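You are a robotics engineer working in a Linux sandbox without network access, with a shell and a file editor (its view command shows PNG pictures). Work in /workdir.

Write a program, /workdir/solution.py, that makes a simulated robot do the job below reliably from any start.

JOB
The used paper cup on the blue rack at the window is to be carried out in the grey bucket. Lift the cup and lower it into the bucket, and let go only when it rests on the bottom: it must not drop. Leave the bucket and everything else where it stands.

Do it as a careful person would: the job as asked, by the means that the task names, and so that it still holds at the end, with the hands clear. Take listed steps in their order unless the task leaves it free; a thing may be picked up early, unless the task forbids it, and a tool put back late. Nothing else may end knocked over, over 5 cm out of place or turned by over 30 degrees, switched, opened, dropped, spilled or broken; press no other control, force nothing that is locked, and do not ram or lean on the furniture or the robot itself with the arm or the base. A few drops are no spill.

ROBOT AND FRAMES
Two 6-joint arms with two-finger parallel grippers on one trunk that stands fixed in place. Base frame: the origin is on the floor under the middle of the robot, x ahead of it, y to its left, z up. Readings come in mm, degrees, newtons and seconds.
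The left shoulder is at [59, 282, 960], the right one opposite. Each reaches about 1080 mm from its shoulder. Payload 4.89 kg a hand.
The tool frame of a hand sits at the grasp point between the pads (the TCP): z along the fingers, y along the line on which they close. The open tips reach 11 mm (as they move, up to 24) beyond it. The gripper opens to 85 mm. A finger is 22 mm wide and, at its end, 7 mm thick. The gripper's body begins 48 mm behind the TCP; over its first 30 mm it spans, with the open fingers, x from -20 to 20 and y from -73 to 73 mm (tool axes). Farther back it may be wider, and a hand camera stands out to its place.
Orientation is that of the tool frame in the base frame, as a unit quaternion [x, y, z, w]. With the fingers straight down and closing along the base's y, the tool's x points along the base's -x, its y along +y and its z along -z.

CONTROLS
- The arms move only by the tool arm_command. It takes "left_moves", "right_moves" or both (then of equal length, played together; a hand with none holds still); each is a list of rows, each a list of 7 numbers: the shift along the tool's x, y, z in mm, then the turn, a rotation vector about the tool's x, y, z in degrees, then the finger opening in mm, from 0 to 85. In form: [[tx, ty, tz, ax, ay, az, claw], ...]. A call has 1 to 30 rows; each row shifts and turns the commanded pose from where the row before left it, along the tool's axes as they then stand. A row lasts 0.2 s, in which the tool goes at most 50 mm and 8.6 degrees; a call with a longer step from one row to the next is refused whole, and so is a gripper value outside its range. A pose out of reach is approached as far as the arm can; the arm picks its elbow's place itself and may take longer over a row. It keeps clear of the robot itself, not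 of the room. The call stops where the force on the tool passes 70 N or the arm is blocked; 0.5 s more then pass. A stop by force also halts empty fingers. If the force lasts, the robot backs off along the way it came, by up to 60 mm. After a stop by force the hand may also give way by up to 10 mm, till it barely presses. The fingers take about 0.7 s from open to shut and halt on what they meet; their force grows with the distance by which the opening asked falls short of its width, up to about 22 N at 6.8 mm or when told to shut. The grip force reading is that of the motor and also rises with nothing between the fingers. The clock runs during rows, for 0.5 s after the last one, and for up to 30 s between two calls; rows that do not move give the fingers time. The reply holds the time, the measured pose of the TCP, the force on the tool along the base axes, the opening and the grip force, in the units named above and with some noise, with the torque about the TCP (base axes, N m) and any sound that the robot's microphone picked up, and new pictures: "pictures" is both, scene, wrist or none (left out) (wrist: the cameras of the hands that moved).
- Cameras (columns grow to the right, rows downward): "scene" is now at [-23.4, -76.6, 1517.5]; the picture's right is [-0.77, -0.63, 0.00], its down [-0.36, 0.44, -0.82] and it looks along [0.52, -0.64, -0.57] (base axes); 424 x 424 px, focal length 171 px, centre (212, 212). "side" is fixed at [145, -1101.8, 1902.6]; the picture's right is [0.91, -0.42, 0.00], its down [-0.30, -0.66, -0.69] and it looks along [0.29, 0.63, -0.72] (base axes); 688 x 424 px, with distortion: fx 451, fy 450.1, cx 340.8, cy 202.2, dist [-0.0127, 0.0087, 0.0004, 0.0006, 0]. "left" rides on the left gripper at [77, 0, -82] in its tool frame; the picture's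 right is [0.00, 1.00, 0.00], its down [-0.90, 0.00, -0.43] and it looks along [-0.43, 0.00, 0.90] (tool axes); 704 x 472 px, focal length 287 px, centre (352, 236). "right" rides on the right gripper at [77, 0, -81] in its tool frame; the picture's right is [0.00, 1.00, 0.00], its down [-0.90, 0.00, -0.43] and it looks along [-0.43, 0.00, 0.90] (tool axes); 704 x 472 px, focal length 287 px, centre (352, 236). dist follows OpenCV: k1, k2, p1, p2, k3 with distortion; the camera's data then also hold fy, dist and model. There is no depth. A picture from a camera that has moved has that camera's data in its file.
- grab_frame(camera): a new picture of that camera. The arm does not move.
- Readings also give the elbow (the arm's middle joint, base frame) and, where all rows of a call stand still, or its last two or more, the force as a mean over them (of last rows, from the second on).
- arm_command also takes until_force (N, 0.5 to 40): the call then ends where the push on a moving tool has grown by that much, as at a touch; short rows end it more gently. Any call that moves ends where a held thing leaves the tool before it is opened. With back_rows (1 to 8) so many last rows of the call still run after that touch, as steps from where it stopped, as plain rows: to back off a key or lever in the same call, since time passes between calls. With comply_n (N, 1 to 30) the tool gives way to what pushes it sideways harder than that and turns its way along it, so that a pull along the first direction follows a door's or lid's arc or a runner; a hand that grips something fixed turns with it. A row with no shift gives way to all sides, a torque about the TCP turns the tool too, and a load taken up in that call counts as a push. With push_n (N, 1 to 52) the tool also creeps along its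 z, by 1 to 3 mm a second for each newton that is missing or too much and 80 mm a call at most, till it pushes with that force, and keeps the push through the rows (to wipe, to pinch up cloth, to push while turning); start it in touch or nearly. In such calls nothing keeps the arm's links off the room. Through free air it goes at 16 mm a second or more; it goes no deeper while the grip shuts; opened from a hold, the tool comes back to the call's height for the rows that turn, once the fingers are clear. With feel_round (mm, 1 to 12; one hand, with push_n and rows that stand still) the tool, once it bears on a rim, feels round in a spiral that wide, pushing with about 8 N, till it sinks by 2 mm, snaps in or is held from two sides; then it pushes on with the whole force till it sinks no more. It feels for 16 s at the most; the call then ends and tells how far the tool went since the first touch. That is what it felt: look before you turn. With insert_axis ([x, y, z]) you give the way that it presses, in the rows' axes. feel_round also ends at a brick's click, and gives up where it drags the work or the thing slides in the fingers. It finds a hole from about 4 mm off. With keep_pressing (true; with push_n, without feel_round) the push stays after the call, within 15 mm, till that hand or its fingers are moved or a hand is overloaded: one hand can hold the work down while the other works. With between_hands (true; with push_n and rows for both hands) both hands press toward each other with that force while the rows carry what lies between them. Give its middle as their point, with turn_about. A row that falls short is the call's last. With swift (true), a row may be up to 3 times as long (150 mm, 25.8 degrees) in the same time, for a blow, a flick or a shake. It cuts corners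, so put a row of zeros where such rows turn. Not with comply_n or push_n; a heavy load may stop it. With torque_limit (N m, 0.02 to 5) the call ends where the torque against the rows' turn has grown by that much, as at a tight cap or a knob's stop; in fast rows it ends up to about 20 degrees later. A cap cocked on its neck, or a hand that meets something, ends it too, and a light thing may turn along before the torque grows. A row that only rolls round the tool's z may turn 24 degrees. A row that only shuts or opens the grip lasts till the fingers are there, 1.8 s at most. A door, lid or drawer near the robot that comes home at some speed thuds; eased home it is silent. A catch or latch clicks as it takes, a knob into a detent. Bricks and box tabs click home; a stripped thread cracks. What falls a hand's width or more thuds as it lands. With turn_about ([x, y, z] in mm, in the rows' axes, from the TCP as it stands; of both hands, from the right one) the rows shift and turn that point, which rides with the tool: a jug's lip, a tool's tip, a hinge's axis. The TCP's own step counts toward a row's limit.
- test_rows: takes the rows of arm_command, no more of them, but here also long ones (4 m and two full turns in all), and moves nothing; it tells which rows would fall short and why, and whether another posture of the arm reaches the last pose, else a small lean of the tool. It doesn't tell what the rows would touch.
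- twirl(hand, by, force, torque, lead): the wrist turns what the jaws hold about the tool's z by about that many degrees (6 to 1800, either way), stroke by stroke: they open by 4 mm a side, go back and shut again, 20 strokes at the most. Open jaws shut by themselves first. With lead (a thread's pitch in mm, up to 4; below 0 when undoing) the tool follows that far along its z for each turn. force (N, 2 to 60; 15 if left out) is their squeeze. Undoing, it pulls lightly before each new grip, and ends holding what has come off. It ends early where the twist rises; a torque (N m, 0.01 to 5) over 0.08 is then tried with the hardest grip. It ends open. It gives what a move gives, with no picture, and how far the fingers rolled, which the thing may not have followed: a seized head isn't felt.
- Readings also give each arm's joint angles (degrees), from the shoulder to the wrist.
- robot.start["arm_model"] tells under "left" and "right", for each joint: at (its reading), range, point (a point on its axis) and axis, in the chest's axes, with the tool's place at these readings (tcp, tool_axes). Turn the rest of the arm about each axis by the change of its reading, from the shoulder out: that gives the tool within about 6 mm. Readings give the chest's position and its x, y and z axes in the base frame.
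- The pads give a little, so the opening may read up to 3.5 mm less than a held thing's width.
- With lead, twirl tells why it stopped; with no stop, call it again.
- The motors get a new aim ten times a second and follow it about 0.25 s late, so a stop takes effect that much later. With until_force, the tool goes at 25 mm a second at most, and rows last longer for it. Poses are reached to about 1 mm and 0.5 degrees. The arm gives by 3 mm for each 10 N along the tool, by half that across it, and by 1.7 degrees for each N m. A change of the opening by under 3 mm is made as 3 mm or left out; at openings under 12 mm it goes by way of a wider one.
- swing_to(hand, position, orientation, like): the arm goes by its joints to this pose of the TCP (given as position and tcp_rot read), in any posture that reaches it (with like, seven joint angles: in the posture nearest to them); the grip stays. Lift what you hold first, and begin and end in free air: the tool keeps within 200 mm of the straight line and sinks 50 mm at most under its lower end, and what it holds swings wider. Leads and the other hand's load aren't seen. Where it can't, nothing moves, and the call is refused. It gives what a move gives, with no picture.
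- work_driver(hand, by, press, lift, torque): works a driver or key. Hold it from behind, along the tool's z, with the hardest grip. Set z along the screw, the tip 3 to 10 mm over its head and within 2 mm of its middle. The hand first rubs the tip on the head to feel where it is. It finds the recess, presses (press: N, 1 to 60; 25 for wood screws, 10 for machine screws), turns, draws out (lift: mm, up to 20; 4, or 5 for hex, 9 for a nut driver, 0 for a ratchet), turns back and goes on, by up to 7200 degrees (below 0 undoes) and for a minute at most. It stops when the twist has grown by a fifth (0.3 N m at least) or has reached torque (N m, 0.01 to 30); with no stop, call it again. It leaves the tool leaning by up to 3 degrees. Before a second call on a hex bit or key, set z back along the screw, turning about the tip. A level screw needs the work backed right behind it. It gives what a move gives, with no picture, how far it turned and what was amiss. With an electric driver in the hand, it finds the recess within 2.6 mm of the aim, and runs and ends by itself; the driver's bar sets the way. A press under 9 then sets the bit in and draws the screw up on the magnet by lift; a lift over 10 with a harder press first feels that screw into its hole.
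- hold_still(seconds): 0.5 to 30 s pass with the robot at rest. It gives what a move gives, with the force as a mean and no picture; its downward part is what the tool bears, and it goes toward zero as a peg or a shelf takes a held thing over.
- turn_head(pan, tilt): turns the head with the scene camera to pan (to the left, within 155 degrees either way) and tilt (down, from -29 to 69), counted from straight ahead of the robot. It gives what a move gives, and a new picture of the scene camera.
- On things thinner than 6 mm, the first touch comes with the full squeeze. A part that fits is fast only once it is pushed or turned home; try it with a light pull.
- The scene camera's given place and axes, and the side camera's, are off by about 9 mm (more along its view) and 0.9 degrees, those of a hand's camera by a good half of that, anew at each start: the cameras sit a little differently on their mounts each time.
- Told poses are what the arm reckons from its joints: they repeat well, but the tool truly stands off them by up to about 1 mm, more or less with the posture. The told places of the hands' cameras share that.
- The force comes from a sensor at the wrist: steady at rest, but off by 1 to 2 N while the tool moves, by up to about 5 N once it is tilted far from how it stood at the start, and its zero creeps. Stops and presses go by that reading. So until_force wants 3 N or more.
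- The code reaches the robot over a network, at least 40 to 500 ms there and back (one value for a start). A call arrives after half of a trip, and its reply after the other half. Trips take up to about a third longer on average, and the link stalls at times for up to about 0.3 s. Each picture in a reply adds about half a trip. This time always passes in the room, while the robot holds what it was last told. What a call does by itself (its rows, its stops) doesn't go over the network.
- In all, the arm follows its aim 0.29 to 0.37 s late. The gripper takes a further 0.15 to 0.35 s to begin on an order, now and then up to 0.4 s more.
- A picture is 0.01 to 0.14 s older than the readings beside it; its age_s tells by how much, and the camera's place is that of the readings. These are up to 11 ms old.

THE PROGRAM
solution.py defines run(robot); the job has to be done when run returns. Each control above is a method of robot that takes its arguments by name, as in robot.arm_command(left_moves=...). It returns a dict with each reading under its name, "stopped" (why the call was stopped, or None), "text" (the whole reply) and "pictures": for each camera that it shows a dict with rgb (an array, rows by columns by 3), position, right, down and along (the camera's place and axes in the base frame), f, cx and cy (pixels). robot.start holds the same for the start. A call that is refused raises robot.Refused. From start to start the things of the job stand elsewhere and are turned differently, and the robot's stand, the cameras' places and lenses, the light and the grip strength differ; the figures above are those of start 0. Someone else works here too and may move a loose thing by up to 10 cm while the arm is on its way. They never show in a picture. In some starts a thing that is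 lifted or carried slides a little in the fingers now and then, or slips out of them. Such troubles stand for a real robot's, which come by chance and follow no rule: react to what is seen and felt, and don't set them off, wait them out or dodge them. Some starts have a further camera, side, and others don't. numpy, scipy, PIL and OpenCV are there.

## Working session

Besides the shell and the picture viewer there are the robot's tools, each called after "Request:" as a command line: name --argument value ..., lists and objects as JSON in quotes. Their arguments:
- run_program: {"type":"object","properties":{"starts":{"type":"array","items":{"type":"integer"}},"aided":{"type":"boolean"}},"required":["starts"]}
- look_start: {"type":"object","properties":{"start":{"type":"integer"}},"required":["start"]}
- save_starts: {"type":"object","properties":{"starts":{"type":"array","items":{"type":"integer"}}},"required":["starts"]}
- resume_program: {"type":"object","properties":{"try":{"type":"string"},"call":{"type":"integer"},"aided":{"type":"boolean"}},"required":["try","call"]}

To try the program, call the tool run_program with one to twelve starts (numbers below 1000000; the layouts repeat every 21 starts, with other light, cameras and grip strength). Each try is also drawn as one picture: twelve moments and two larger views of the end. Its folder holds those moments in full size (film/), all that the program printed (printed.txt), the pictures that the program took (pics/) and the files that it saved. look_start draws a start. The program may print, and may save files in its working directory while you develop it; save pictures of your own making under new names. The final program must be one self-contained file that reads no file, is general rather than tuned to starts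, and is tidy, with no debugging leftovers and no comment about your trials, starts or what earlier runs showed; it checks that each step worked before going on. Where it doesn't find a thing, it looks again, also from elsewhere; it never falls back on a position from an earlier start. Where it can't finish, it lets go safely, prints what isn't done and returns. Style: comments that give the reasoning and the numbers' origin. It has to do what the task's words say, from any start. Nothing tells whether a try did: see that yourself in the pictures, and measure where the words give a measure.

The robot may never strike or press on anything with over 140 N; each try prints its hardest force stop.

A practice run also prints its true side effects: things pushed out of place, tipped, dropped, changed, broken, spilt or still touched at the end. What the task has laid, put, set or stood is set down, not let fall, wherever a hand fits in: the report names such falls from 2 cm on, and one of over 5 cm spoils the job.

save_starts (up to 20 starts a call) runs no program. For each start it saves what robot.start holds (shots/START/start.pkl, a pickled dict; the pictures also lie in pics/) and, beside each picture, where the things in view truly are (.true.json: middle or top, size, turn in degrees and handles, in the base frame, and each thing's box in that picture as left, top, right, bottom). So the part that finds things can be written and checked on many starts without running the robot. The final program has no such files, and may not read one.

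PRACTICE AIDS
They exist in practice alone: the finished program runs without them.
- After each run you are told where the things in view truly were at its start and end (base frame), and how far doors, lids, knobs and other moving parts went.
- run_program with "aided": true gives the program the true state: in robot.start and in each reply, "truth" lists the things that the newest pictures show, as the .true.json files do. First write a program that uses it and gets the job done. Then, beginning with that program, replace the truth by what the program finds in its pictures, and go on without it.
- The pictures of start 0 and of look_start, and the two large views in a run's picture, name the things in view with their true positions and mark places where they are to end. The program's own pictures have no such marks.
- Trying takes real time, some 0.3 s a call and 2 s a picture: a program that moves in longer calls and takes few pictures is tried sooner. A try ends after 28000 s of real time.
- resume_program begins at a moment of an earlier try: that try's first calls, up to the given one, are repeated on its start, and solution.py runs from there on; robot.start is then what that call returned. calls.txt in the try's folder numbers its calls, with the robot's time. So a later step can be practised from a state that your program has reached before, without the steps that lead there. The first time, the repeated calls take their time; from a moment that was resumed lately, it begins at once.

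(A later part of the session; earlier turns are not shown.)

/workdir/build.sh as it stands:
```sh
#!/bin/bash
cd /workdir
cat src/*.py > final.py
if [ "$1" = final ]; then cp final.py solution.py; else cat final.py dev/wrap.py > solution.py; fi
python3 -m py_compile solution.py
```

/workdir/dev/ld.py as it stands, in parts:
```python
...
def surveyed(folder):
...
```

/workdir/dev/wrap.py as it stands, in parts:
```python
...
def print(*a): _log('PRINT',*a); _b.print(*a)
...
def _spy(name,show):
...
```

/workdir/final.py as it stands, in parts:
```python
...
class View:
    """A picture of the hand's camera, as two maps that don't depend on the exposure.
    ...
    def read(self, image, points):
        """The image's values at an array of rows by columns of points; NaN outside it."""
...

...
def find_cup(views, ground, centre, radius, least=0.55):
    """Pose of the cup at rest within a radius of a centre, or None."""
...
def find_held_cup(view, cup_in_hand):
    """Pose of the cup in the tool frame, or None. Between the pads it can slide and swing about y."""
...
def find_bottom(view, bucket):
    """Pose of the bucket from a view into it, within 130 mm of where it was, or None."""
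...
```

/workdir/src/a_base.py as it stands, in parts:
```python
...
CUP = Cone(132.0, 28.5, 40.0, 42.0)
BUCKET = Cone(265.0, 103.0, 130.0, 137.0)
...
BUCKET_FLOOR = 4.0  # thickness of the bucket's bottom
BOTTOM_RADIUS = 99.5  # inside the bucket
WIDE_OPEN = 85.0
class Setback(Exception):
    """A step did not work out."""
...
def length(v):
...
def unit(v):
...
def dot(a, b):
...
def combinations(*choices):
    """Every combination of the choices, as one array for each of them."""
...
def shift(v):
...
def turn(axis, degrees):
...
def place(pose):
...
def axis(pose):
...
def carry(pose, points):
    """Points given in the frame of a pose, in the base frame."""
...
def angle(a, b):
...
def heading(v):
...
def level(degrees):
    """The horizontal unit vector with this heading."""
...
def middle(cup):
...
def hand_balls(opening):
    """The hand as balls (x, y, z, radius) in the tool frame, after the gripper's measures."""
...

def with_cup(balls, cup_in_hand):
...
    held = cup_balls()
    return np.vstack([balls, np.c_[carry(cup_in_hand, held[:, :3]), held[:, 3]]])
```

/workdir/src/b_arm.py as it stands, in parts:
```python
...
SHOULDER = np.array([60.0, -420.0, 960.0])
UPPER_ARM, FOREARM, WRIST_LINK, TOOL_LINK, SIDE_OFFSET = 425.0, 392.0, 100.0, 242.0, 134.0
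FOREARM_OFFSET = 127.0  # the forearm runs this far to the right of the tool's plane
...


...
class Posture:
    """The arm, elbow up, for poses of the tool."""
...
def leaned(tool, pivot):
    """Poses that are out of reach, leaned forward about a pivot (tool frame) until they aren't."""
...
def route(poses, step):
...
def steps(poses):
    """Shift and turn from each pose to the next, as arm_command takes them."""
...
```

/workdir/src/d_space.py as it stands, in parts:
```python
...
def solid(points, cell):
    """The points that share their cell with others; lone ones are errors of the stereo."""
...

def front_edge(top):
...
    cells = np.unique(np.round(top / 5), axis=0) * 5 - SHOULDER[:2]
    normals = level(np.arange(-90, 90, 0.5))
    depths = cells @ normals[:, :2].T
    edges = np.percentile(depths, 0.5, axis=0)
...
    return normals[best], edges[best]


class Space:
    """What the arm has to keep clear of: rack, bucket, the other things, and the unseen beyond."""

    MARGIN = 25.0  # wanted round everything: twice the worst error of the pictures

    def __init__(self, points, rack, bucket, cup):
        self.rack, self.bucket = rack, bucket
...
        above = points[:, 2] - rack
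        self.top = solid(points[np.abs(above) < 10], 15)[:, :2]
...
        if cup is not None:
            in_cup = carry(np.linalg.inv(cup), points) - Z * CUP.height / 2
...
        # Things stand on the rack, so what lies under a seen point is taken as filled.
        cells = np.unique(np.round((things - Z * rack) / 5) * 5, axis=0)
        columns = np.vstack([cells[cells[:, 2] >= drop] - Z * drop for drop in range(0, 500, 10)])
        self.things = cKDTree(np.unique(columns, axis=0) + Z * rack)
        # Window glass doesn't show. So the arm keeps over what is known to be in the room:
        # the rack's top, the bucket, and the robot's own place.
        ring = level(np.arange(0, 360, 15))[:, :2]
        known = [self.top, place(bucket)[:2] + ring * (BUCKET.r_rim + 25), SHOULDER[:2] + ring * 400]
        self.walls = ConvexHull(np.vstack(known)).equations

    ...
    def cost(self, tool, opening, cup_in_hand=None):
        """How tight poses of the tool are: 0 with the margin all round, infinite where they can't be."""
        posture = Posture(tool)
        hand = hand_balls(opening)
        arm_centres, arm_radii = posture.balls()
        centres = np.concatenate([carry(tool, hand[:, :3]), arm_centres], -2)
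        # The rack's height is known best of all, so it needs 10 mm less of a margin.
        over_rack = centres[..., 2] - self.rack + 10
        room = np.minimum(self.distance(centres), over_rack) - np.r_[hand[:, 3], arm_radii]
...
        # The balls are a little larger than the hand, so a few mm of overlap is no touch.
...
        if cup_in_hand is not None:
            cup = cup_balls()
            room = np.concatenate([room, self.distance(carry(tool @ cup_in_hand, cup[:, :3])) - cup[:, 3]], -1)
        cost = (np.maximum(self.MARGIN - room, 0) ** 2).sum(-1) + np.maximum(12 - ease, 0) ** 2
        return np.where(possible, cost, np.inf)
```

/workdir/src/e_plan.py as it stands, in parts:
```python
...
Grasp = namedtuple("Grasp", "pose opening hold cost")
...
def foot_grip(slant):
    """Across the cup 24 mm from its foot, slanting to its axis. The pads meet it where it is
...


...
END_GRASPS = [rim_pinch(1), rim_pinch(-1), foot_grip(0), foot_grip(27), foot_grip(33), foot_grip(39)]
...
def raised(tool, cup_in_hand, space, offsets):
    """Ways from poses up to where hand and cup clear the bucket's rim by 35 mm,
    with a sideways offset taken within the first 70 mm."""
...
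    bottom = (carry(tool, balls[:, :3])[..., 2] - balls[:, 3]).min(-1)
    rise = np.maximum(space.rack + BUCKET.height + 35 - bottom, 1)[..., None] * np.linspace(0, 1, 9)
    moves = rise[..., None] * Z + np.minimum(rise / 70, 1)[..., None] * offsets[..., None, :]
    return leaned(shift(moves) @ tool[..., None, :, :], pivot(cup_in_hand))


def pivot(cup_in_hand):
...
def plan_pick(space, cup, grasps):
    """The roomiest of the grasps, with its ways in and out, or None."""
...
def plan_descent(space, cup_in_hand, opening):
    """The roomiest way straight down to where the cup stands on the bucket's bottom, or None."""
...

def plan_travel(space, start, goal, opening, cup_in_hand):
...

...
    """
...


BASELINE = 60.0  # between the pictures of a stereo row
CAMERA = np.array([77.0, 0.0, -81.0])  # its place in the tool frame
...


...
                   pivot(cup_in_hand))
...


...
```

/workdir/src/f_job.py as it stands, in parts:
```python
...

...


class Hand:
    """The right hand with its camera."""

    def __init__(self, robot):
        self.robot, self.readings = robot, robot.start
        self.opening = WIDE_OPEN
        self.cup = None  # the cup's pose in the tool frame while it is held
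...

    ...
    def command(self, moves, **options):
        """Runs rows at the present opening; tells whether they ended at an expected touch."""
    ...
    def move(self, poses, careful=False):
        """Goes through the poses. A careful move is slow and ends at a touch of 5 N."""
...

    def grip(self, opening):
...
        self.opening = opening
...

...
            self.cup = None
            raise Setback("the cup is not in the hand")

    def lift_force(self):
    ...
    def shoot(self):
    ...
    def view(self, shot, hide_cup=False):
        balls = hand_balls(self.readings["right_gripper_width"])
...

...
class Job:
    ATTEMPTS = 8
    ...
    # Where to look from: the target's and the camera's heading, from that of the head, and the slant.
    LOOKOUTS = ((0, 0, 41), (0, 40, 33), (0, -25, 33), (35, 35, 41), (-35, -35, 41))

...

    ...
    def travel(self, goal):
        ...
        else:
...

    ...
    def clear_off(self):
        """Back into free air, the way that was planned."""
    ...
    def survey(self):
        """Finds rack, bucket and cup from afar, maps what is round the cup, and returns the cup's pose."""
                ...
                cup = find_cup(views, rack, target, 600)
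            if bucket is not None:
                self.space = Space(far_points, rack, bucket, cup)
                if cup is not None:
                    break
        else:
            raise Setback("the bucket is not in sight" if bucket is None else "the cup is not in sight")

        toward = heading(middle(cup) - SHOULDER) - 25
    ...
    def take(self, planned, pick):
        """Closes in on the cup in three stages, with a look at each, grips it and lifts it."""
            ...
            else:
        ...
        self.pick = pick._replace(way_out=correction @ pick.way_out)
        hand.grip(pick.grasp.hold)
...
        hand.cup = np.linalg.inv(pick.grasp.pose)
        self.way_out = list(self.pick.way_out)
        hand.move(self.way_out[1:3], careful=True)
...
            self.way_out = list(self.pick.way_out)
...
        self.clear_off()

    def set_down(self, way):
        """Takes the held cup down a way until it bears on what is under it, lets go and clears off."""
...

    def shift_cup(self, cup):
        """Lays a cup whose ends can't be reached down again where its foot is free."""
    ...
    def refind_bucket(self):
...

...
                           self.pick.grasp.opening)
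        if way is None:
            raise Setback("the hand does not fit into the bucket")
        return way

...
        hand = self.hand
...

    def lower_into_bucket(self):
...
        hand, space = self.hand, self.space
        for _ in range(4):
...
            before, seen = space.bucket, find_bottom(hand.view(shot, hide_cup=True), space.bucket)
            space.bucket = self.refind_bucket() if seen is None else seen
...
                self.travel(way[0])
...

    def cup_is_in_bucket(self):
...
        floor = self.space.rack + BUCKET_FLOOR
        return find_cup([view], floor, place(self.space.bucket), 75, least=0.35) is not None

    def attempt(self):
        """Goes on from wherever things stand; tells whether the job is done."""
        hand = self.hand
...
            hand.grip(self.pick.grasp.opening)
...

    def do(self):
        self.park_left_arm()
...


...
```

```bash
cd /workdir && cp -r src /tmp/src_v2 && python3 - <<'E'
import re
def sub(path, old, new, count=1):
    s=open(path).read(); assert old in s,(path,old); open(path,'w').write(s.replace(old,new,count))

sub('src/b_arm.py','''FOREARM_OFFSET = 127.0  # the forearm runs this far to the right of the tool's plane
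''','''FOREARM_OFFSET = 127.0  # the forearm runs this far to the right of the tool's plane
HOUSING_REACH, HOUSING_RADIUS = 200.0, 60.0  # the shoulder joint's housing stands out to the left
''')

sub('src/d_space.py','''class Space:''','''def front_edge(top):
    """The straight line along which most of the top's nearest points lie:
    its normal away from the shoulder, and its distance from it."""
    cells = np.unique(np.round(top / 5), axis=0) * 5 - SHOULDER[:2]
    normals = level(np.arange(-90, 90, 0.5))
    depths = cells @ normals[:, :2].T
    edges = np.percentile(depths, 0.5, axis=0)
    best = np.argmax((np.abs(depths - edges) < 8).sum(0) * (edges > 0))
    return normals[best], edges[best]


class Space:''')
sub('src/d_space.py','''        above = points[:, 2] - rack
        self.top = solid(points[np.abs(above) < 10], 15)[:, :2]
        in_cup = carry(np.linalg.inv(cup), points) - Z * CUP.height / 2
        is_cup = (length(in_cup[:, :2]) < CUP.r_rim + 10) & (np.abs(in_cup[:, 2]) < CUP.height / 2 + 15)
        is_bucket = length((points - place(bucket))[:, :2]) < BUCKET.r_rim + 40
        is_robot = points[:, 0] < SHOULDER[0] + 150
        things = solid(points[(above > 25) & (above < 500) & ~(is_cup | is_bucket | is_robot)], 10)
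''','''        # The robot's own parts come into the pictures too.
        points = points[(points[:, 0] > SHOULDER[0] + 150)
                        & (length((points - SHOULDER)[:, :2]) > HOUSING_REACH + 30)]
        above = points[:, 2] - rack
        self.top = solid(points[np.abs(above) < 10], 15)[:, :2]
        self.edge_normal, self.edge_distance = front_edge(self.top)
        other = (above > 25) & (above < 500) & (length((points - place(bucket))[:, :2]) > BUCKET.r_rim + 40)
        if cup is not None:
            in_cup = carry(np.linalg.inv(cup), points) - Z * CUP.height / 2
            other &= (length(in_cup[:, :2]) > CUP.r_rim + 10) | (np.abs(in_cup[:, 2]) > CUP.height / 2 + 15)
        things = solid(points[other], 10)
''')
sub('src/d_space.py','''        # The balls are a little larger than the hand, so a few mm of overlap is no touch.
        possible = (room.min(-1) > -5) & (posture.ease() > 0)
''','''        # The shoulder is level with the rack's top; its housing nears the edge as the arm swings right.
        at_edge = self.edge_distance - HOUSING_REACH * dot(posture.left, self.edge_normal) - HOUSING_RADIUS
        ease = np.minimum(posture.ease(), at_edge - 10)
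        # The balls are a little larger than the hand, so a few mm of overlap is no touch.
        possible = (room.min(-1) > -5) & (ease > 0)
''')
sub('src/d_space.py','''np.maximum(12 - posture.ease(), 0) ** 2''','''np.maximum(12 - ease, 0) ** 2''')

sub('src/e_plan.py','''    64 mm wide; 5 mm less holds it and doesn't crush it."""
    return Grasp(shift(24 * Z) @ turn(Y, -slant), 82.0, 59.0, 2000.0 + 20 * slant)''',
'''    63 mm wide. It gives like a spring of about 0.5 N/mm, so 7 mm less holds it with 3 to 4 N."""
    return Grasp(shift(24 * Z) @ turn(Y, -slant), 82.0, 56.0, 2000.0 + 20 * slant)''')

s=open('src/e_plan.py').read()
a=s.index('def plan_travel'); b=s.index('BASELINE =')
s=s[:a]+'''def plan_travel(space, start, goal, opening, cup_in_hand):
    """From one pose in free air to another, and whether that way is clear.

    Where the straight way is tight, it goes higher up, or first draws the hand in.
    """
    ends = np.array([start, goal])
    inward = unit(SHOULDER - place(ends)) * (1, 1, 0)
    ways = [[goal]] + [[*leaned(shift(lift * Z + draw * inward) @ ends, pivot(cup_in_hand)), goal]
                       for draw in (0, 80) for lift in (50, 100, 150)]
    costs = [space.cost(route([start] + way, 25)[1:], opening, cup_in_hand) for way in ways]
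    blocked = np.array([np.isinf(cost).sum() for cost in costs])
    best = np.argmin(1e6 * blocked + [np.minimum(cost, 1e5).max() for cost in costs] + 50 * np.arange(len(ways)))
    return ways[best], blocked[best] == 0


'''+s[b:]
s=s.replace('''CAMERA = np.array([77.0, 0.0, -81.0])  # its place in the tool frame
''','''CAMERA = np.array([77.0, 0.0, -81.0])  # its place in the tool frame
CAMERA_AXES = np.array([(0, 1, 0), (-0.9, 0, -0.43), (-0.43, 0, 0.9)])  # right, down, along


def plan_peek(space, top, opening, cup_in_hand):
    """A pose near the top of the descent, turned so that the camera sees the bucket's bottom."""
    pitch, sway = combinations(np.arange(-45, 46, 15), np.arange(-30, 31, 10))
    turned = np.hypot(pitch, sway)
    tools = leaned(shift(np.minimum(turned, 30)[:, None] * Z) @ top @ turn(Y, pitch) @ turn(X, sway),
                   pivot(cup_in_hand))
    rays = carry(np.linalg.inv(tools) @ space.bucket, BOTTOM_RADIUS * level(np.arange(0, 360, 15))) - CAMERA
    right, down, along = np.moveaxis(rays @ CAMERA_AXES.T, -1, 0)
    seen = (np.abs(right) < 1.1 * along) & (np.abs(down) < 0.72 * along)  # nine tenths of the picture
    for *centre, radius in with_cup(hand_balls(opening)[:-2], cup_in_hand):
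        toward = centre - CAMERA
        seen &= angle(unit(rays), unit(toward)) > np.degrees(np.arcsin(radius / length(toward)))
    # Two thirds of the bottom's edge are plenty.
    costs = space.cost(tools, opening, cup_in_hand) + 1000 * np.maximum(0.67 - seen.mean(1), 0) + turned
    return tools[np.argmin(costs)] if np.isfinite(costs.min()) else top
''')
s=s.replace("    balls = hand_balls(WIDE_OPEN) if cup_in_hand is None else with_cup(hand_balls(WIDE_OPEN), cup_in_hand)\n","    balls = with_cup(hand_balls(WIDE_OPEN), cup_in_hand)\n")
open('src/e_plan.py','w').write(s)
sub('src/a_base.py','''def with_cup(balls, cup_in_hand):
''','''def with_cup(balls, cup_in_hand):
    if cup_in_hand is None:
        return balls
''')

f='src/f_job.py'
sub(f,'''    def grip(self, opening):
        self.opening = opening
        self.command(np.zeros((1, 6)))
''','''    def grip(self, opening):
        """Three more rows at rest cover the gripper's longest delay."""
        self.opening = opening
        self.command(np.zeros((4, 6)))

    def check_hold(self):
        """Empty jaws shut to 0, or stay at their opening with next to no force.
        On the cup's curved wall they stay 5 to 7 mm apart."""
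        if self.readings["right_gripper_width"] < 2 or self.readings["right_gripper_force"] < 0.7:
            self.cup = None
            raise Setback("the cup is not in the hand")
''')
sub(f,'''        return View(*shot, self.mount_error, with_cup(balls, self.cup) if hide_cup else balls)''',
'''        return View(*shot, self.mount_error, with_cup(balls, self.cup if hide_cup else None))''')
sub(f,'''(0, -40, 33), (35''','''(0, -25, 33), (35''')
sub(f,'''            hand.move(plan_travel(self.space, hand.pose, goal, hand.opening, hand.cup))''',
'''            way, clear = plan_travel(self.space, hand.pose, goal, hand.opening, hand.cup)
            hand.move(way, careful=not clear)''')
sub(f,'''            if bucket is not None and cup is not None:
                break
        else:
            raise Setback("the bucket is not in sight" if bucket is None else "the cup is not in sight")
        self.space = Space(far_points, rack, bucket, cup)
''','''            if bucket is not None:
                self.space = Space(far_points, rack, bucket, cup)
                if cup is not None:
                    break
        else:
            raise Setback("the bucket is not in sight" if bucket is None else "the cup is not in sight")
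''')
s=open(f).read()
a=s.index('        hand.grip(pick.grasp.hold)'); b=s.index('    def set_down')
s=s[:a]+'''        hand.grip(pick.grasp.hold)
        hand.check_hold()
        hand.cup = np.linalg.inv(pick.grasp.pose)
        self.way_out = list(self.pick.way_out)
        hand.move(self.way_out[1:3], careful=True)
        hand.check_hold()
        if find_held_cup(hand.view(hand.shoot()), hand.cup) is None:
            self.set_down(self.pick.way_out[2::-1])
            self.way_out = list(self.pick.way_out)
            raise Setback("the cup sits askew in the hand")
        self.clear_off()

'''+s[b:]
s=s.replace('''        if self.check_hold(hand.shoot()):
            raise Setback("the cup has slid in the fingers")
''','''        hand.check_hold()
        # In the bucket's shade the match is rough, so only a plain slide counts.
        seen = find_held_cup(hand.view(hand.shoot()), hand.cup)
        if seen is not None and has_slid(hand.cup, seen, 14, 11):
            raise Setback("the cup has slid in the fingers")
''')
a=s.index('    def lower_into_bucket'); b=s.index('    def do(self)')
s=s[:a]+'''    def descent(self):
        cup = self.hand.cup
        way = plan_descent(self.space, np.linalg.inv(self.pick.grasp.pose) if cup is None else cup,
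                           self.pick.grasp.opening)
        if way is None:
            raise Setback("the hand does not fit into the bucket")
        return way

    def look_into_bucket(self):
        hand = self.hand
        self.travel(plan_peek(self.space, self.descent()[0], hand.opening, hand.cup))
        return hand.shoot()

    def lower_into_bucket(self):
        """Carries the cup over the bucket, checks where both are, and sets the cup down in it."""
        hand, space = self.hand, self.space
        for _ in range(4):
            shot = self.look_into_bucket()
            hand.check_hold()
            cup = find_held_cup(hand.view(shot), hand.cup)
            if cup is not None and has_slid(hand.cup, cup, 5, 5):
                hand.cup = cup
            before, seen = space.bucket, find_bottom(hand.view(shot, hide_cup=True), space.bucket)
            space.bucket = self.refind_bucket() if seen is None else seen
            if seen is not None and length(place(seen) - place(before)) < 25:
                way = self.descent()
                self.travel(way[0])
                return self.set_down(way)
        raise Setback("the bucket does not keep its place")

    def cup_is_in_bucket(self):
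        """From above the cup's bands are hidden, so a lower match will do."""
        view = self.hand.view(self.look_into_bucket())
        floor = self.space.rack + BUCKET_FLOOR
        return find_cup([view], floor, place(self.space.bucket), 75, least=0.35) is not None

    def attempt(self):
        """Goes on from wherever things stand; tells whether the job is done."""
        hand = self.hand
        if hand.cup is None and self.pick is not None:
            hand.grip(self.pick.grasp.opening)
        self.clear_off()
        if hand.cup is None:
            cup = self.survey()
            pick = plan_pick(self.space, cup, END_GRASPS)
            if pick is None:
                self.shift_cup(cup)
                return False
            self.take(cup, pick)
        self.lower_into_bucket()
        if not self.cup_is_in_bucket():
            raise Setback("the cup does not show in the bucket")
        return True

'''+s[b:]
s=s.replace('''class Hand:''','''def has_slid(cup, seen, distance, degrees):
    return length(middle(seen) - middle(cup)) > distance or angle(axis(seen), axis(cup)) > degrees


class Hand:''')
open(f,'w').write(s)
E
cat >> dev/wrap.py <<'E'
_spy('front_edge',lambda r,a:(round(float(heading(r[0])),1),round(r[1])))
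_spy('plan_peek',lambda r,a:steps(np.array([a[1],r]))[0])
_spy('plan_travel',lambda r,a:(len(r[0]),bool(r[1])))
E
./build.sh && cat > /tmp/t10.py <<'E'
exec(open('/workdir/dev/ld.py').read())
for f in ('012_start0','012_start21','012_start42','010_start1'):
    j,cup=surveyed('/workdir/runs/'+f);sp=j.space
    print(f,heading(sp.edge_normal),sp.edge_distance)
    p=plan_pick(sp,cup,END_GRASPS);cih=np.linalg.inv(p.grasp.pose)
    w=plan_descent(sp,cih,p.grasp.opening);P=Posture(w)
    print(' q1',heading(P.left)-90,'roll',P.roll[0],sp.cost(w,p.grasp.opening,cih))
    for c,o in((cih,p.grasp.hold),(None,p.grasp.opening)):
        k=plan_peek(sp,w[0],o,c);print(' peek',steps(np.array([w[0],k]))[0],heading(Posture(k).left)-90)
        for a,b in((p.way_out[-1],k),(k,w[0])):
            way,clear=plan_travel(sp,a,b,o,c);print('  travel',len(way),clear)
E
python3 /tmp/t10.py
```

```text
012_start0 -45.0 116.67261889578037
 q1 [-42.1 -42.1 -42.1 -42.1 -42.1 -42.1 -42.1 -42.1 -42.1] roll 111.11191517972081 [  0.    0.    0.    0.    0.    0.    0.1  20.1 216.9]
 peek [-16.3   0.  -25.2 -29.3  29.3   7.9] -56.45288415237444
  travel 3 True
  travel 1 True
 peek [-16.3   0.  -25.2 -29.3  29.3   7.9] -56.45288415237444
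  travel 1 True
  travel 1 True
012_start21 -45.0 120.2081528017131
 q1 [-41.1 -41.1 -41.1 -41.1 -41.1 -41.1 -41.1 -41.1 -41.1] roll 112.21162179247824 [  0.    0.    0.    0.    0.    0.    0.1  20.1 198.7]
 peek [-16.3   0.  -25.2 -29.3  29.3   7.9] -54.9612661111773
  travel 3 True
  travel 1 True
 peek [-16.3   0.  -25.2   0.   30.    0. ] -56.19079597803329
  travel 1 True
  travel 1 True
012_start42 0.5 146.37932112942428Traceback (most recent call last):
  File "/tmp/t10.py", line 6, in <module>
    w=plan_descent(sp,cih,p.grasp.opening);P=Posture(w)
                                             ~~~~~~~^^^
  File "<string>", line 193, in __init__
  File "<string>", line 85, in place
TypeError: 'NoneType' object is not subscriptable
```

```bash
cd /workdir && python3 - <<'E'
def sub(path, old, new, count=1):
    s=open(path).read(); assert old in s,(path,old); open(path,'w').write(s.replace(old,new,count))
sub('src/d_space.py','''        # The robot's own parts come into the pictures too.
        points = points[(points[:, 0] > SHOULDER[0] + 150)
                        & (length((points - SHOULDER)[:, :2]) > HOUSING_REACH + 30)]
''','''        # The robot's own shoulder and trunk come into the pictures too.
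        offset = (points - SHOULDER)[:, :2]
        points = points[(length(offset) > HOUSING_REACH + 30) & ((offset[:, 0] > 150) | (offset[:, 1] < 0))]
''')
E
./build.sh; python3 /tmp/t10.py
```

```text
012_start0 -45.0 120.20815280171306
 q1 [-42.1 -42.1 -42.1 -42.1 -42.1 -42.1 -42.1 -42.1 -42.1] roll 111.11191517972081 [  0.    0.    0.    0.    0.    0.    0.1  20.1 216.9]
 peek [-16.3   0.  -25.2 -29.3  29.3   7.9] -56.45288415237444
  travel 3 True
  travel 1 True
 peek [-16.3   0.  -25.2 -19.5  29.7   5.2] -56.69929494112241
  travel 1 True
  travel 1 True
012_start21 -45.0 120.20815280171311
 q1 [-41.1 -41.1 -41.1 -41.1 -41.1 -41.1 -41.1 -41.1 -41.1] roll 112.21162179247824 [  0.    0.    0.    0.    0.    0.    0.1  20.1 198.7]
 peek [-16.3   0.  -25.2 -29.3  29.3   7.9] -54.9612661111773
  travel 3 True
  travel 1 True
 peek [-16.3   0.  -25.2   0.   30.    0. ] -56.19079597803329
  travel 1 True
  travel 1 True
012_start42 -45.0 123.7436867076458
 q1 [-41.5 -41.5 -41.5 -41.5 -41.5 -41.5 -41.5 -41.5 -41.5] roll 111.73970160833241 [  0.    0.    0.    0.    0.    0.    0.1  20.1 205.7]
 peek [-16.3   0.  -25.2 -29.3  29.3   7.9] -55.553842129835914
  travel 3 True
  travel 1 True
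 peek [-16.3   0.  -25.2   0.   30.    0. ] -56.609862791621225
  travel 1 True
  travel 1 True
010_start1 -0.5 445.2721222519399
 q1 [9.1 9.1 9.1 9.1 9.1 9.1 9.1 9.1 9.1] roll 9.131632967072642 [ 0.   0.   0.   0.   0.   0.   0.   0.  10.1]
 peek [ 10.9  -3.6 -17.6  -2.3   0.3   1.4] 8.102154862879502
  travel 1 True
  travel 1 True
 peek [ -8.4  -2.2 -28.7 -29.5   2.8   1.6] -3.1192277147797256
  travel 1 True
  travel 1 True
```

Request:
run_program --starts '[0,21,42]' --aided true

```text
start 0: the program ran to its end; ended at 100 s after 43 calls; force stops 0; side effects: none; picture: runs/013_start0/film.png
truly, at the start (base frame, mm): paper cup middle [448.0, -416.0, 1005.0], turned 21.0 degrees; bucket middle [441.0, -686.0, 1102.0], turned 61.0 degrees; oil filter middle [706.0, -15.0, 1018.0], turned -135.0 degrees
truly, at the end (base frame, mm): paper cup middle [417.0, -696.0, 1040.0], turned 130.0 degrees; bucket middle [441.0, -686.0, 1102.0], turned 61.0 degrees; bucket handle middle [558.0, -750.0, 1208.0], turned to 93.0 degrees (shut 93.0, open -93.0)
truly, parts that move: bucket handle turns from 93 (shut) to -93 (open) degrees: 93 at the start, 93 to 93 on the way, 93 at the end
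The cup rests on the bottom of the bucket.

start 21: the program ran to its end; ended at 129 s after 57 calls; force stops 0; side effects: none; picture: runs/013_start21/film.png
truly, at the start (base frame, mm): paper cup middle [448.0, -416.0, 1005.0], turned 21.0 degrees; bucket middle [441.0, -686.0, 1102.0], turned 61.0 degrees; oil filter middle [706.0, -15.0, 1018.0], turned -135.0 degrees
truly, at the end (base frame, mm): paper cup middle [406.0, -693.0, 1040.0], turned 106.0 degrees; bucket middle [441.0, -686.0, 1102.0], turned 61.0 degrees; bucket handle middle [558.0, -750.0, 1208.0], turned to 93.0 degrees (shut 93.0, open -93.0)
truly, parts that move: bucket handle turns from 93 (shut) to -93 (open) degrees: 93 at the start, 93 to 93 on the way, 93 at the end
Setback: the cup does not come to rest.
The cup rests on the bottom of the bucket.

start 42: the program ran to its end; ended at 223 s after 84 calls; force stops 0; side effects: none; picture: runs/013_start42/film.png
truly, at the start (base frame, mm): paper cup middle [448.0, -416.0, 1005.0], turned 21.0 degrees; bucket middle [441.0, -686.0, 1102.0], turned 61.0 degrees; oil filter middle [706.0, -15.0, 1018.0], turned -135.0 degrees
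truly, at the end (base frame, mm): paper cup middle [406.0, -697.0, 1040.0], turned 133.0 degrees; bucket middle [441.0, -686.0, 1102.0], turned 61.0 degrees; bucket handle middle [558.0, -750.0, 1208.0], turned to 93.0 degrees (shut 93.0, open -93.0)
truly, parts that move: bucket handle turns from 93 (shut) to -93 (open) degrees: 93 at the start, 93 to 93 on the way, 93 at the end
Setback: the cup is not in the hand.
Setback: the cup does not come to rest.
The cup rests on the bottom of the bucket.
```

```bash
cd /workdir && echo START0; sed -n '/grip>command/,$p' runs/013_start0/log.txt | cut -c1-215; echo START21; sed -n '/set_down>shoot/,$p' runs/013_start21/log.txt | cut -c1-200 | head -48
```

```text
START0
  #26 47.6 grip>command>f 4 [435.9, -380.8, 999.3] F [-1.0, 0.8, 1.9] w 58.1 3.6 q [16, -4, 0, 142, 158, 146, -96] 
  #27 52.0 move>command>f 4 [391.0, -379.3, 1073.3] F [-1.5, 0.3, 2.2] w 58.1 3.6 q [19, -21, 0, 139, 133, 147, -91] 
  #28 pic take>shoot>f [('paper cup', [403.0, -417.0, 1079.0], 84), ('bucket', [441.0, -686.0, 1102.0], 0)]
    find_held_cup [ 403.2 -418.5 1077.2] t84 h-71 0.84 | [ 402.8 -418.1 1075.7] t81 h-71 0.84
    find_held_cup (array([-0.7,  0.3, -0.4]), 1.3) 0.1s
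  #29 55.5 move>command>f 12 [391.4, -379.4, 1299.8] F [-0.7, 0.5, 0.9] w 58.1 3.5 q [19, -27, 0, 108, 97, 147, -91] 
    plan_descent z [-47.2 -27.2 -83.9] roll 111 at [ 386.6 -699.4 1085.5] cup [-45. -15.  74.] tilt 174 cost [  0.   0.   0.   0.   0.   0.   0.  20. 210.] 0.5s
    plan_peek [-16.3   0.  -25.2 -29.3  29.3   7.9] 0.0s
    plan_travel (3, True) 0.0s
  #30 62.8 move>command>f 30 [389.7, -592.1, 1424.2] F [-1.3, 0.9, 1.8] w 58.1 2.9 q [-38, -26, 0, 83, 94, 106, 31] 
  #31 66.9 move>command>f 16 [388.0, -698.7, 1411.6] F [-0.2, 1.2, 1.4] w 58.1 3.0 q [-56, -17, 0, 75, 88, 95, 92] 
  #32 pic look_into_bucket>shoot>f [('paper cup', [417.0, -698.0, 1384.0], 137), ('bucket', [441.0, -686.0, 1102.0], 0)]
    find_held_cup [ 418.5 -703.1 1375.7] t135 h1 0.62 | [ 418.4 -698.3 1387.6] t138 h-4 0.58
    find_held_cup (array([-0.4, -0.4,  6.9]), 2.2) 0.1s
    find_bottom [ 447.  -689.9 1035.7] t0 h0 0.80 | [ 465.2 -697.9 1035.7] t0 h0 0.41 | [ 444.2 -739.4 1035.7] t0 h0 0.18
    plan_descent z [-48.9 -28.3 -82.5] roll 116 at [ 402.3 -703.8 1091.1] cup [-45. -15.  74.] tilt 174 cost [  0.   0.   0.   0.   0.   0.   2.  48. 318.] 0.4s
    plan_travel (1, True) 0.0s
  #33 69.9 move>command>f 7 [402.6, -704.1, 1387.9] F [0.6, -1.0, 0.9] w 58.1 3.2 q [-40, 10, 0, 43, 41, 122, 116] 
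  #34 81.3 move>command>f 15 [402.1, -703.5, 1127.8] F [0.7, -1.1, 1.4] w 58.1 3.0 q [-40, 0, 0, 95, 82, 122, 116] 
  #35 pic set_down>shoot>f [('paper cup', [407.0, -702.0, 1088.0], 175), ('bucket', [441.0, -686.0, 1102.0], 0)]
    find_held_cup [ 401.1 -705.7 1082.1] t169 h34 0.69 | [ 401.1 -705.7 1082.1] t169 h34 0.69
    find_held_cup (array([-1.8,  0.8, -0.7]), 4.6) 0.1s
  #36 82.7 set_down>lift_force>f 0 [402.1, -703.5, 1127.9] F [0.6, -1.3, 1.5] w 58.1 3.6 q [-40, 0, 0, 95, 82, 122, 116] 
  #37 88.4 set_down>command>f 28 [402.9, -704.4, 1082.5] F [0.5, -0.8, 1.6] w 58.1 2.4 q [-40, 2, 0, 100, 89, 122, 116] stopped in row 25 (right hand): the force on the tool changed by as much as was asked; the comm
  #38 89.4 set_down>command>f 1 [403.3, -704.2, 1082.2] F [1.4, -0.4, 4.2] w 58.1 3.2 q [-40, 2, 0, 100, 88, 122, 116] 
  #39 90.6 set_down>lift_force>f 0 [403.3, -704.2, 1082.2] F [1.4, -0.2, 4.5] w 58.1 3.5 q [-40, 2, 0, 100, 88, 122, 116] 
  #40 92.8 grip>command>f 4 [403.3, -704.1, 1081.0] F [-0.1, -0.5, 1.6] w 83.0 0.1 q [-40, 2, 0, 100, 88, 122, 116] 
  #41 97.0 move>command>f 17 [400.7, -703.3, 1388.2] F [0.5, -0.5, 1.4] w 83.0 0.1 q [-40, 10, 0, 44, 41, 122, 116] 
    plan_descent z [-47.2 -27.2 -83.9] roll 112 at [ 398.2 -707.1 1085.5] cup [-45. -15.  74.] tilt 174 cost [  0.   0.   0.   0.   0.   0.   0.  20. 206.] 0.4s
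    plan_peek [-16.3   0.  -25.2   0.   30.    0. ] 0.0s
    plan_travel (1, True) 0.0s
  #42 99.4 move>command>f 5 [399.0, -707.7, 1412.4] F [-1.1, 0.0, 0.2] w 83.0 0.0 q [-56, 6, 0, 40, 46, 93, 94] 
  #43 pic look_into_bucket>shoot>f [('paper cup', [417.0, -696.0, 1040.0], 180), ('bucket', [441.0, -686.0, 1102.0], 0)]
    find_cup [ 420.9 -682.  1039.7] t0 h0 0.46 | [ 400.3 -706.9 1039.7] t180 h0 0.30 | [ 465.9 -650.  1039.7] t0 h0 0.27
PRINT The cup rests on the bottom of the bucket.
START21
  #33 pic set_down>shoot>f [('paper cup', [404.0, -704.0, 1088.0], 174), ('bucket', [441.0, -686.0, 1102.0], 0)]
    find_held_cup [ 400.5 -706.1 1080. ] t173 h35 0.76 | [ 399.5 -706.4 1081.7] t170 h33 0.74
    find_held_cup (array([-0. ,  0.6,  0.8]), 0.6) 0.1s
  #34 77.0 set_down>lift_force>f 0 [398.6, -704.9, 1127.3] F [-0.5, -2.1, 1.9] w 58.0 2.8 q [-42, 0, 0, 95, 83, 120, 116] 
  #35 82.8 set_down>command>f 28 [397.9, -706.4, 1081.6] F [-0.6, -2.2, 1.9] w 58.0 3.6 q [-42, 0, 0, 101, 90, 121, 116] stopped in row 26 (right hand): the force on the tool changed by as much as was
  #36 83.7 set_down>command>f 1 [397.2, -707.1, 1080.5] F [-0.6, -2.2, 1.8] w 58.0 3.7 q [-42, 0, 0, 102, 90, 121, 116] 
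  #37 84.7 set_down>lift_force>f 0 [397.3, -707.1, 1080.6] F [-0.8, -2.0, 1.5] w 58.0 3.2 q [-42, 0, 0, 102, 90, 121, 116] 
  #38 85.9 set_down>command>f 5 [397.9, -706.8, 1079.5] F [-1.0, -2.5, 1.6] w 58.0 3.7 q [-42, 0, 0, 102, 91, 121, 116] stopped in row 3 (right hand): the force on the tool changed by as much as was a
  #39 86.8 set_down>command>f 1 [397.7, -706.8, 1078.9] F [-1.2, -1.9, 2.4] w 58.0 3.6 q [-42, 0, 0, 102, 91, 121, 116] 
  #40 87.9 set_down>lift_force>f 0 [397.7, -706.8, 1078.9] F [-0.8, -1.8, 2.3] w 58.0 3.3 q [-42, 0, 0, 102, 91, 121, 116] 
  #41 89.0 set_down>command>f 4 [398.2, -706.6, 1078.1] F [-0.5, -2.4, 1.3] w 58.0 3.6 q [-42, 0, 0, 102, 91, 121, 115] stopped in row 3 (right hand): the force on the tool changed by as much as was a
  #42 89.9 set_down>command>f 1 [398.0, -706.6, 1077.0] F [-0.2, -2.7, 1.5] w 58.0 3.8 q [-42, 0, 0, 102, 91, 121, 115] 
  #43 91.0 set_down>lift_force>f 0 [398.0, -706.6, 1077.0] F [-0.6, -2.3, 1.6] w 58.0 3.3 q [-42, 0, 0, 102, 91, 121, 115] 
PRINT Setback: the cup does not come to rest.
  #44 95.1 move>command>f 17 [397.8, -706.6, 1385.8] F [-0.4, -2.4, 1.3] w 58.0 2.9 q [-42, 9, 0, 45, 43, 121, 115] 
    plan_descent z [-46.7 -26.9 -84.2] roll 116 at [ 398.6 -705.9 1090.1] cup [-45. -15.  74.] tilt 174 cost [  0.   0.   0.   0.   0.   0.   0.  22. 134.] 0.3s
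    plan_peek [-16.1   1.1 -25.3 -19.5  29.7   5.2] 0.0s
    plan_travel (1, True) 0.0s
  #45 97.3 move>command>f 6 [398.7, -706.0, 1417.4] F [0.9, -0.8, 0.7] w 58.0 2.9 q [-54, -10, 0, 65, 76, 96, 97] 
  #46 pic look_into_bucket>shoot>f [('paper cup', [423.0, -705.0, 1391.0], 145), ('bucket', [441.0, -686.0, 1102.0], 0)]
    find_held_cup [ 423.1 -708.7 1384.6] t142 h1 0.71 | [ 423.7 -707.8 1385.4] t144 h-2 0.64
    find_held_cup (array([-4.1,  0.6, -4. ]), 2.5) 0.1s
    find_bottom [ 446.  -693.3 1035.5] t0 h0 0.64 | [ 458.3 -715.2 1035.5] t0 h0 0.34 | [ 439.2 -729.8 1035.5] t0 h0 0.28
    plan_descent z [-49.4  -8.7 -86.5] roll 135 at [ 398.8 -691.6 1084.4] cup [-45.   0.  74.] tilt 174 cost [ 0.  0.  0.  0.  0.  0.  0.  5. 73.] 0.3s
    plan_travel (1, True) 0.0s
  #47 100.2 move>command>f 7 [398.7, -691.6, 1380.2] F [-0.6, -1.9, 1.2] w 58.0 3.5 q [-44, 15, 0, 35, 31, 114, 135] 
  #48 111.4 move>command>f 15 [398.7, -692.2, 1121.3] F [-0.6, -1.3, 2.2] w 58.0 3.2 q [-44, 3, 0, 90, 74, 114, 135] 
  #49 pic set_down>shoot>f [('paper cup', [406.0, -693.0, 1085.0], 177), ('bucket', [441.0, -686.0, 1102.0], 0)]
    find_held_cup [ 400.6 -693.8 1078.3] t173 h11 0.72 | [ 399.5 -694.1 1076.9] t171 h13 0.71
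    find_held_cup (array([ 0.7, -0.1,  2.1]), 1.1) 0.1s
  #50 112.7 set_down>lift_force>f 0 [398.7, -692.1, 1121.4] F [-0.7, -1.3, 2.0] w 58.0 3.5 q [-44, 2, 0, 90, 74, 114, 135] 
  #51 118.5 set_down>command>f 28 [399.1, -691.7, 1075.0] F [-0.9, -1.4, 1.9] w 58.0 3.5 q [-43, 3, 0, 96, 81, 114, 135] stopped in row 26 (right hand): the force on the tool changed by as much as was
  #52 119.3 set_down>command>f 1 [399.1, -691.7, 1074.7] F [-1.4, -1.4, 3.7] w 58.0 3.5 q [-43, 3, 0, 96, 81, 114, 135] 
  #53 120.4 set_down>lift_force>f 0 [399.1, -691.7, 1074.7] F [-1.3, -1.7, 3.9] w 58.5 3.8 q [-43, 3, 0, 96, 81, 114, 135] 
  #54 122.5 grip>command>f 4 [399.2, -692.0, 1073.8] F [-0.7, -1.0, 1.7] w 81.9 0.1 q [-43, 3, 0, 97, 81, 114, 135] 
  #55 126.6 move>command>f 17 [398.8, -689.1, 1380.8] F [-0.9, -1.6, 1.1] w 81.9 0.1 q [-43, 15, 0, 36, 31, 114, 135] 
    plan_descent z [-47.2 -27.2 -83.9] roll 111 at [ 397.2 -710.5 1085.3] cup [-45. -15.  74.] tilt 174 cost [  0.   0.   0.   0.   0.   0.   0.  20. 213.] 0.3s
    plan_peek [-16.3   0.  -25.2  -9.8  29.9   2.6] 0.0s
    plan_travel (1, True) 0.0s
  #56 128.8 move>command>f 6 [397.6, -711.0, 1411.7] F [0.6, -0.2, 0.2] w 81.9 0.0 q [-56, -2, 0, 53, 60, 94, 93] 
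  #57 pic look_into_bucket>shoot>f [('paper cup', [406.0, -693.0, 1040.0], 180), ('bucket', [441.0, -686.0, 1102.0], 0)]
    find_cup [ 408.2 -693.  1039.5] t180 h0 0.64 | [ 413.  -678.9 1039.5] t0 h0 0.32 | [ 432.1 -658.1 1008.6] t84 h-124 0.22
PRINT The cup rests on the bottom of the bucket.
```

```bash
cd /workdir && sed -n '/grip>command/,$p' runs/013_start42/log.txt | cut -c1-170 | grep -v "shoot_row\|plan_travel" | head -75
```

```text
  #26 59.4 grip>command>f 4 [435.7, -381.1, 1002.0] F [-0.5, 0.5, -0.4] w 60.0 0.0 q [16, -5, 0, 143, 161, 145, -99] 
PRINT Setback: the cup is not in the hand.
  #27 61.8 grip>command>f 4 [435.8, -381.1, 1002.0] F [-0.1, 0.8, -0.4] w 82.0 0.1 q [16, -4, 0, 143, 160, 146, -99] 
  #28 66.7 move>command>f 19 [404.4, -330.8, 1295.2] F [-0.9, 0.0, -1.0] w 82.0 0.1 q [26, -21, 0, 103, 89, 148, -80] 
  #29 72.4 move>command>f 23 [177.3, -255.0, 1489.1] F [-0.4, 0.6, -0.3] w 84.8 0.1 q [51, -13, 0, 46, 30, 120, 96] 
  #31 74.7 move>command>f 2 [218.4, -213.4, 1487.8] F [-0.7, 0.3, -0.8] w 84.8 0.1 q [50, -8, 0, 43, 32, 120, 95] 
  #33 77.0 move>command>f 2 [259.3, -171.1, 1488.3] F [-0.7, 0.6, -0.1] w 84.8 0.2 q [49, 0, 0, 37, 34, 120, 94] 
    find_mount_error (array([-6.2,  3.4, 10.2]), 0.69) 0.1s
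    rack_height 971.1 0.0s
    find_bucket [ 433.5 -682.1 1037.1] t0 h0 0.75 | [ 421.5 -633.2 1037.1] t0 h0 0.30 | [   4.4 -764.5 1037.1] t0 h0 0.24
    find_cup [ 446.5 -418.8 1006.1] t84 h-70 0.83 | [ 457.8 -444.9 1037.1] t180 h0 0.28 | [ 470.4 -489.1 1037.1] t0 h0 0.25
    front_edge (-45.0, 127) 0.1s
  #35 82.7 move>command>f 11 [348.3, -438.1, 1336.0] F [-0.3, 0.8, 0.2] w 84.8 0.0 q [-33, -31, 0, 86, 68, 88, -8] 
  #37 85.0 move>command>f 2 [372.2, -383.5, 1337.2] F [0.0, 0.0, -0.2] w 84.8 0.1 q [-17, -27, 0, 84, 70, 92, 8] 
  #39 87.2 move>command>f 2 [397.3, -330.2, 1338.0] F [-0.2, 0.1, 0.0] w 84.8 0.0 q [-4, -22, 0, 82, 72, 95, 20] 
    rack_height 970.2 0.0s
    find_cup [ 448.2 -420.7 1005.3] t84 h-69 0.90 | [ 468.5 -374.2 1005.3] t84 h21 0.28 | [ 480.5 -486.5 1036.2] t180 h0 0.23
    refit_bucket [ 432.8 -681.7  970.2] 0.0s
    front_edge (-45.0, 127) 0.1s
    plan_pick hold 56.0 z [ 44.6 -72.5 -52.6] x [  0.5 -58.5  81.1] at [ 433.5 -381.6 1001. ] roll -101 cost 3335 in [  0.    0.  257.1] out [-45.    0.  300.4] 0.1s
  #41 94.7 move>command>f 21 [402.7, -331.1, 1294.7] F [-0.7, 0.6, -0.2] w 82.0 0.1 q [26, -22, 0, 105, 92, 148, -83] 
  #42 105.0 move>command>f 15 [402.3, -330.5, 1070.9] F [-0.6, 0.3, -0.1] w 82.0 0.0 q [26, -16, 0, 134, 126, 148, -82] 
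  #43 107.4 move>command>f 2 [402.1, -330.8, 1037.2] F [-0.8, 0.5, -0.1] w 82.0 0.0 q [26, -13, 0, 138, 134, 148, -83] 
  #44 pic take>shoot>f [('paper cup', [453.0, -417.0, 1005.0], 84), ('bucket', [441.0, -686.0, 1102.0], 0)]
    track_cup [ 454.7 -421.2 1005.9] t84 h-70 0.86
  #45 109.5 move>command>f 1 [409.4, -331.3, 1038.8] F [-1.6, 0.8, -0.9] w 82.0 0.1 q [26, -12, 0, 137, 134, 148, -83] 
  #46 pic take>shoot>f [('paper cup', [453.0, -417.0, 1005.0], 84), ('bucket', [441.0, -686.0, 1102.0], 0)]
    track_cup [ 454.9 -421.6 1005.4] t84 h-70 0.84
  #47 112.7 move>command>f 2 [425.5, -356.6, 1019.8] F [-0.7, 0.9, -0.4] w 82.0 0.0 q [21, -8, 0, 140, 149, 147, -92] 
  #48 pic take>shoot>f [('paper cup', [453.0, -417.0, 1005.0], 84), ('bucket', [441.0, -686.0, 1102.0], 0)]
    track_cup [ 453.5 -419.9 1006.5] t84 h-70 0.88
  #49 115.9 move>command>f 2 [439.2, -381.1, 1001.6] F [-0.8, 0.9, -0.4] w 82.0 0.0 q [16, -4, 0, 142, 160, 145, -99] 
  #50 pic take>shoot>f [('paper cup', [453.0, -417.0, 1005.0], 84), ('bucket', [441.0, -686.0, 1102.0], 0)]
    track_cup [ 452.4 -419.2 1006.8] t84 h-70 0.89
  #51 119.9 grip>command>f 4 [438.7, -380.8, 1002.7] F [-0.8, 0.9, 0.1] w 57.2 3.6 q [16, -4, 0, 143, 161, 145, -100] 
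  #52 124.6 move>command>f 4 [394.7, -380.1, 1076.7] F [-0.5, 0.8, -1.0] w 58.0 2.2 q [18, -21, 0, 140, 138, 146, -96] 
  #53 pic take>shoot>f [('paper cup', [409.0, -417.0, 1079.0], 84), ('bucket', [441.0, -686.0, 1102.0], 0)]
    find_held_cup [ 409.8 -417.8 1081. ] t86 h-68 0.84 | [ 410.  -419.1 1078.9] t83 h-68 0.80
    find_held_cup (array([-0.8, -1.4, -0.8]), 2.4) 0.1s
  #54 128.8 move>command>f 12 [392.3, -380.5, 1302.3] F [-0.7, 0.4, -1.4] w 58.0 3.6 q [18, -28, 0, 109, 101, 146, -96] 
    plan_descent z [-47.2 -27.2 -83.9] roll 111 at [ 384.  -698.9 1087.5] cup [-45. -15.  74.] tilt 174 cost [  0.   0.   0.   0.   0.   0.   0.  20. 213.] 0.5s
    plan_peek [-16.3  -0.  -25.2 -29.3  29.3   7.9] 0.0s
  #55 136.4 move>command>f 30 [387.7, -592.3, 1427.4] F [-0.4, 1.1, -0.6] w 58.0 3.3 q [-39, -26, 0, 83, 94, 104, 29] 
  #56 140.9 move>command>f 16 [384.6, -697.9, 1414.8] F [0.0, 0.5, 0.2] w 58.0 2.9 q [-56, -17, 0, 75, 88, 95, 92] 
  #57 pic look_into_bucket>shoot>f [('paper cup', [413.0, -700.0, 1385.0], 136), ('bucket', [441.0, -686.0, 1102.0], 0)]
    find_held_cup [ 414.3 -701.4 1378.4] t136 h-1 0.71 | [ 414.3 -701.4 1378.4] t136 h-1 0.71
    find_held_cup (array([-0.4, -1.8,  6.6]), 2.1) 0.1s
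    find_bottom [ 444.8 -685.9 1037.7] t0 h0 0.62 | [ 466.  -717.1 1037.7] t0 h0 0.36 | [ 485.6 -688.  1037.7] t0 h0 0.31
    plan_descent z [-48.  -27.7 -83.3] roll 116 at [ 400.  -701.2 1092.9] cup [-45. -15.  74.] tilt 174 cost [  0.   0.   0.   0.   0.   0.   0.  33. 207.] 0.5s
  #58 144.7 move>command>f 7 [399.9, -701.1, 1389.9] F [0.1, 0.8, 0.7] w 58.0 3.1 q [-40, 10, 0, 43, 41, 122, 116] 
  #59 156.4 move>command>f 15 [400.1, -700.3, 1130.3] F [0.2, 0.1, 0.9] w 58.0 3.0 q [-41, 0, 0, 95, 82, 121, 116] 
  #60 pic set_down>shoot>f [('paper cup', [404.0, -699.0, 1090.0], 174), ('bucket', [441.0, -686.0, 1102.0], 0)]
    find_held_cup [ 399.7 -701.  1083.9] t167 h31 0.63 | [ 399.7 -701.  1083.9] t167 h31 0.63
    find_held_cup (array([-1.2,  1.1, -0.1]), 6.4) 0.1s
  #61 158.8 set_down>lift_force>f 0 [400.0, -700.3, 1130.4] F [0.2, 0.2, 0.8] w 58.0 3.5 q [-41, 0, 0, 95, 82, 121, 116] 
  #62 164.9 set_down>command>f 28 [400.5, -700.8, 1083.2] F [0.5, -0.3, 0.2] w 58.0 3.8 q [-40, 1, 0, 101, 88, 122, 117] stopped in row 26 (right hand): the force on the 
  #63 166.2 set_down>command>f 1 [400.8, -701.0, 1082.5] F [0.2, -0.3, 1.0] w 58.0 3.3 q [-40, 1, 0, 101, 89, 122, 117] 
  #64 167.8 set_down>lift_force>f 0 [400.8, -701.0, 1082.4] F [0.3, 0.1, 1.1] w 58.0 3.2 q [-40, 1, 0, 101, 89, 122, 117] 
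  #65 169.3 set_down>command>f 4 [400.6, -701.3, 1082.3] F [0.7, 0.6, 0.4] w 58.0 3.3 q [-41, 1, 0, 101, 89, 122, 116] stopped in row 2 (right hand): the force on the too
  #66 170.7 set_down>command>f 1 [400.6, -701.6, 1081.5] F [0.8, 0.8, 1.4] w 58.0 3.3 q [-40, 1, 0, 101, 89, 122, 117] 
  #67 172.3 set_down>lift_force>f 0 [400.6, -701.6, 1081.5] F [0.9, 0.7, 1.3] w 58.0 3.9 q [-40, 1, 0, 101, 89, 122, 116] 
  #68 173.9 set_down>command>f 4 [400.7, -701.4, 1081.2] F [0.3, 1.0, 0.4] w 58.0 3.1 q [-40, 1, 0, 101, 89, 122, 117] stopped in row 3 (right hand): the force on the too
  #69 175.3 set_down>command>f 1 [400.7, -701.0, 1080.8] F [0.6, 1.0, 1.2] w 58.0 3.0 q [-40, 1, 0, 101, 90, 122, 116] 
  #70 176.8 set_down>lift_force>f 0 [400.7, -701.0, 1080.8] F [0.5, 0.8, 1.5] w 58.0 3.7 q [-40, 1, 0, 101, 90, 122, 116] 
PRINT Setback: the cup does not come to rest.
  #71 181.4 move>command>f 17 [399.8, -702.5, 1388.0] F [0.4, 0.6, 0.4] w 58.0 3.1 q [-41, 10, 0, 44, 41, 121, 116] 
    plan_descent z [-48.  -27.7 -83.3] roll 116 at [ 400.  -701.2 1092.9] cup [-45. -15.  74.] tilt 174 cost [  0.   0.   0.   0.   0.   0.   0.  33. 207.] 0.5s
    plan_peek [-16.6   0.9 -25.  -29.3  29.3   7.9] 0.0s
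  #72 184.4 move>command>f 7 [400.2, -702.0, 1419.9] F [-0.3, 0.2, -0.8] w 58.0 3.8 q [-53, -16, 0, 74, 90, 98, 97] 
  #73 pic look_into_bucket>shoot>f [('paper cup', [428.0, -705.0, 1392.0], 137), ('bucket', [441.0, -686.0, 1102.0], 0)]
    find_held_cup [ 428.3 -708.7 1386.4] t134 h-2 0.63 | [ 428.3 -705.8 1391.4] t136 h-7 0.53
    find_held_cup (array([-2.2,  0.9, -2.1]), 2.4) 0.1s
    find_bottom [ 445.6 -684.6 1037.7] t0 h0 0.82 | [ 473.5 -719.5 1037.7] t0 h0 0.32 | [ 442.1 -650.1 1037.7] t0 h0 0.29
    plan_descent z [-48.  -27.7 -83.3] roll 116 at [ 400.8 -699.9 1092.9] cup [-45. -15.  74.] tilt 174 cost [  0.   0.   0.   0.   0.   0.   0.  33. 208.] 0.5s
  #74 188.3 move>command>f 7 [401.2, -700.1, 1389.0] F [0.9, 0.2, 1.0] w 58.0 3.4 q [-40, 10, 0, 43, 41, 121, 116] 
```

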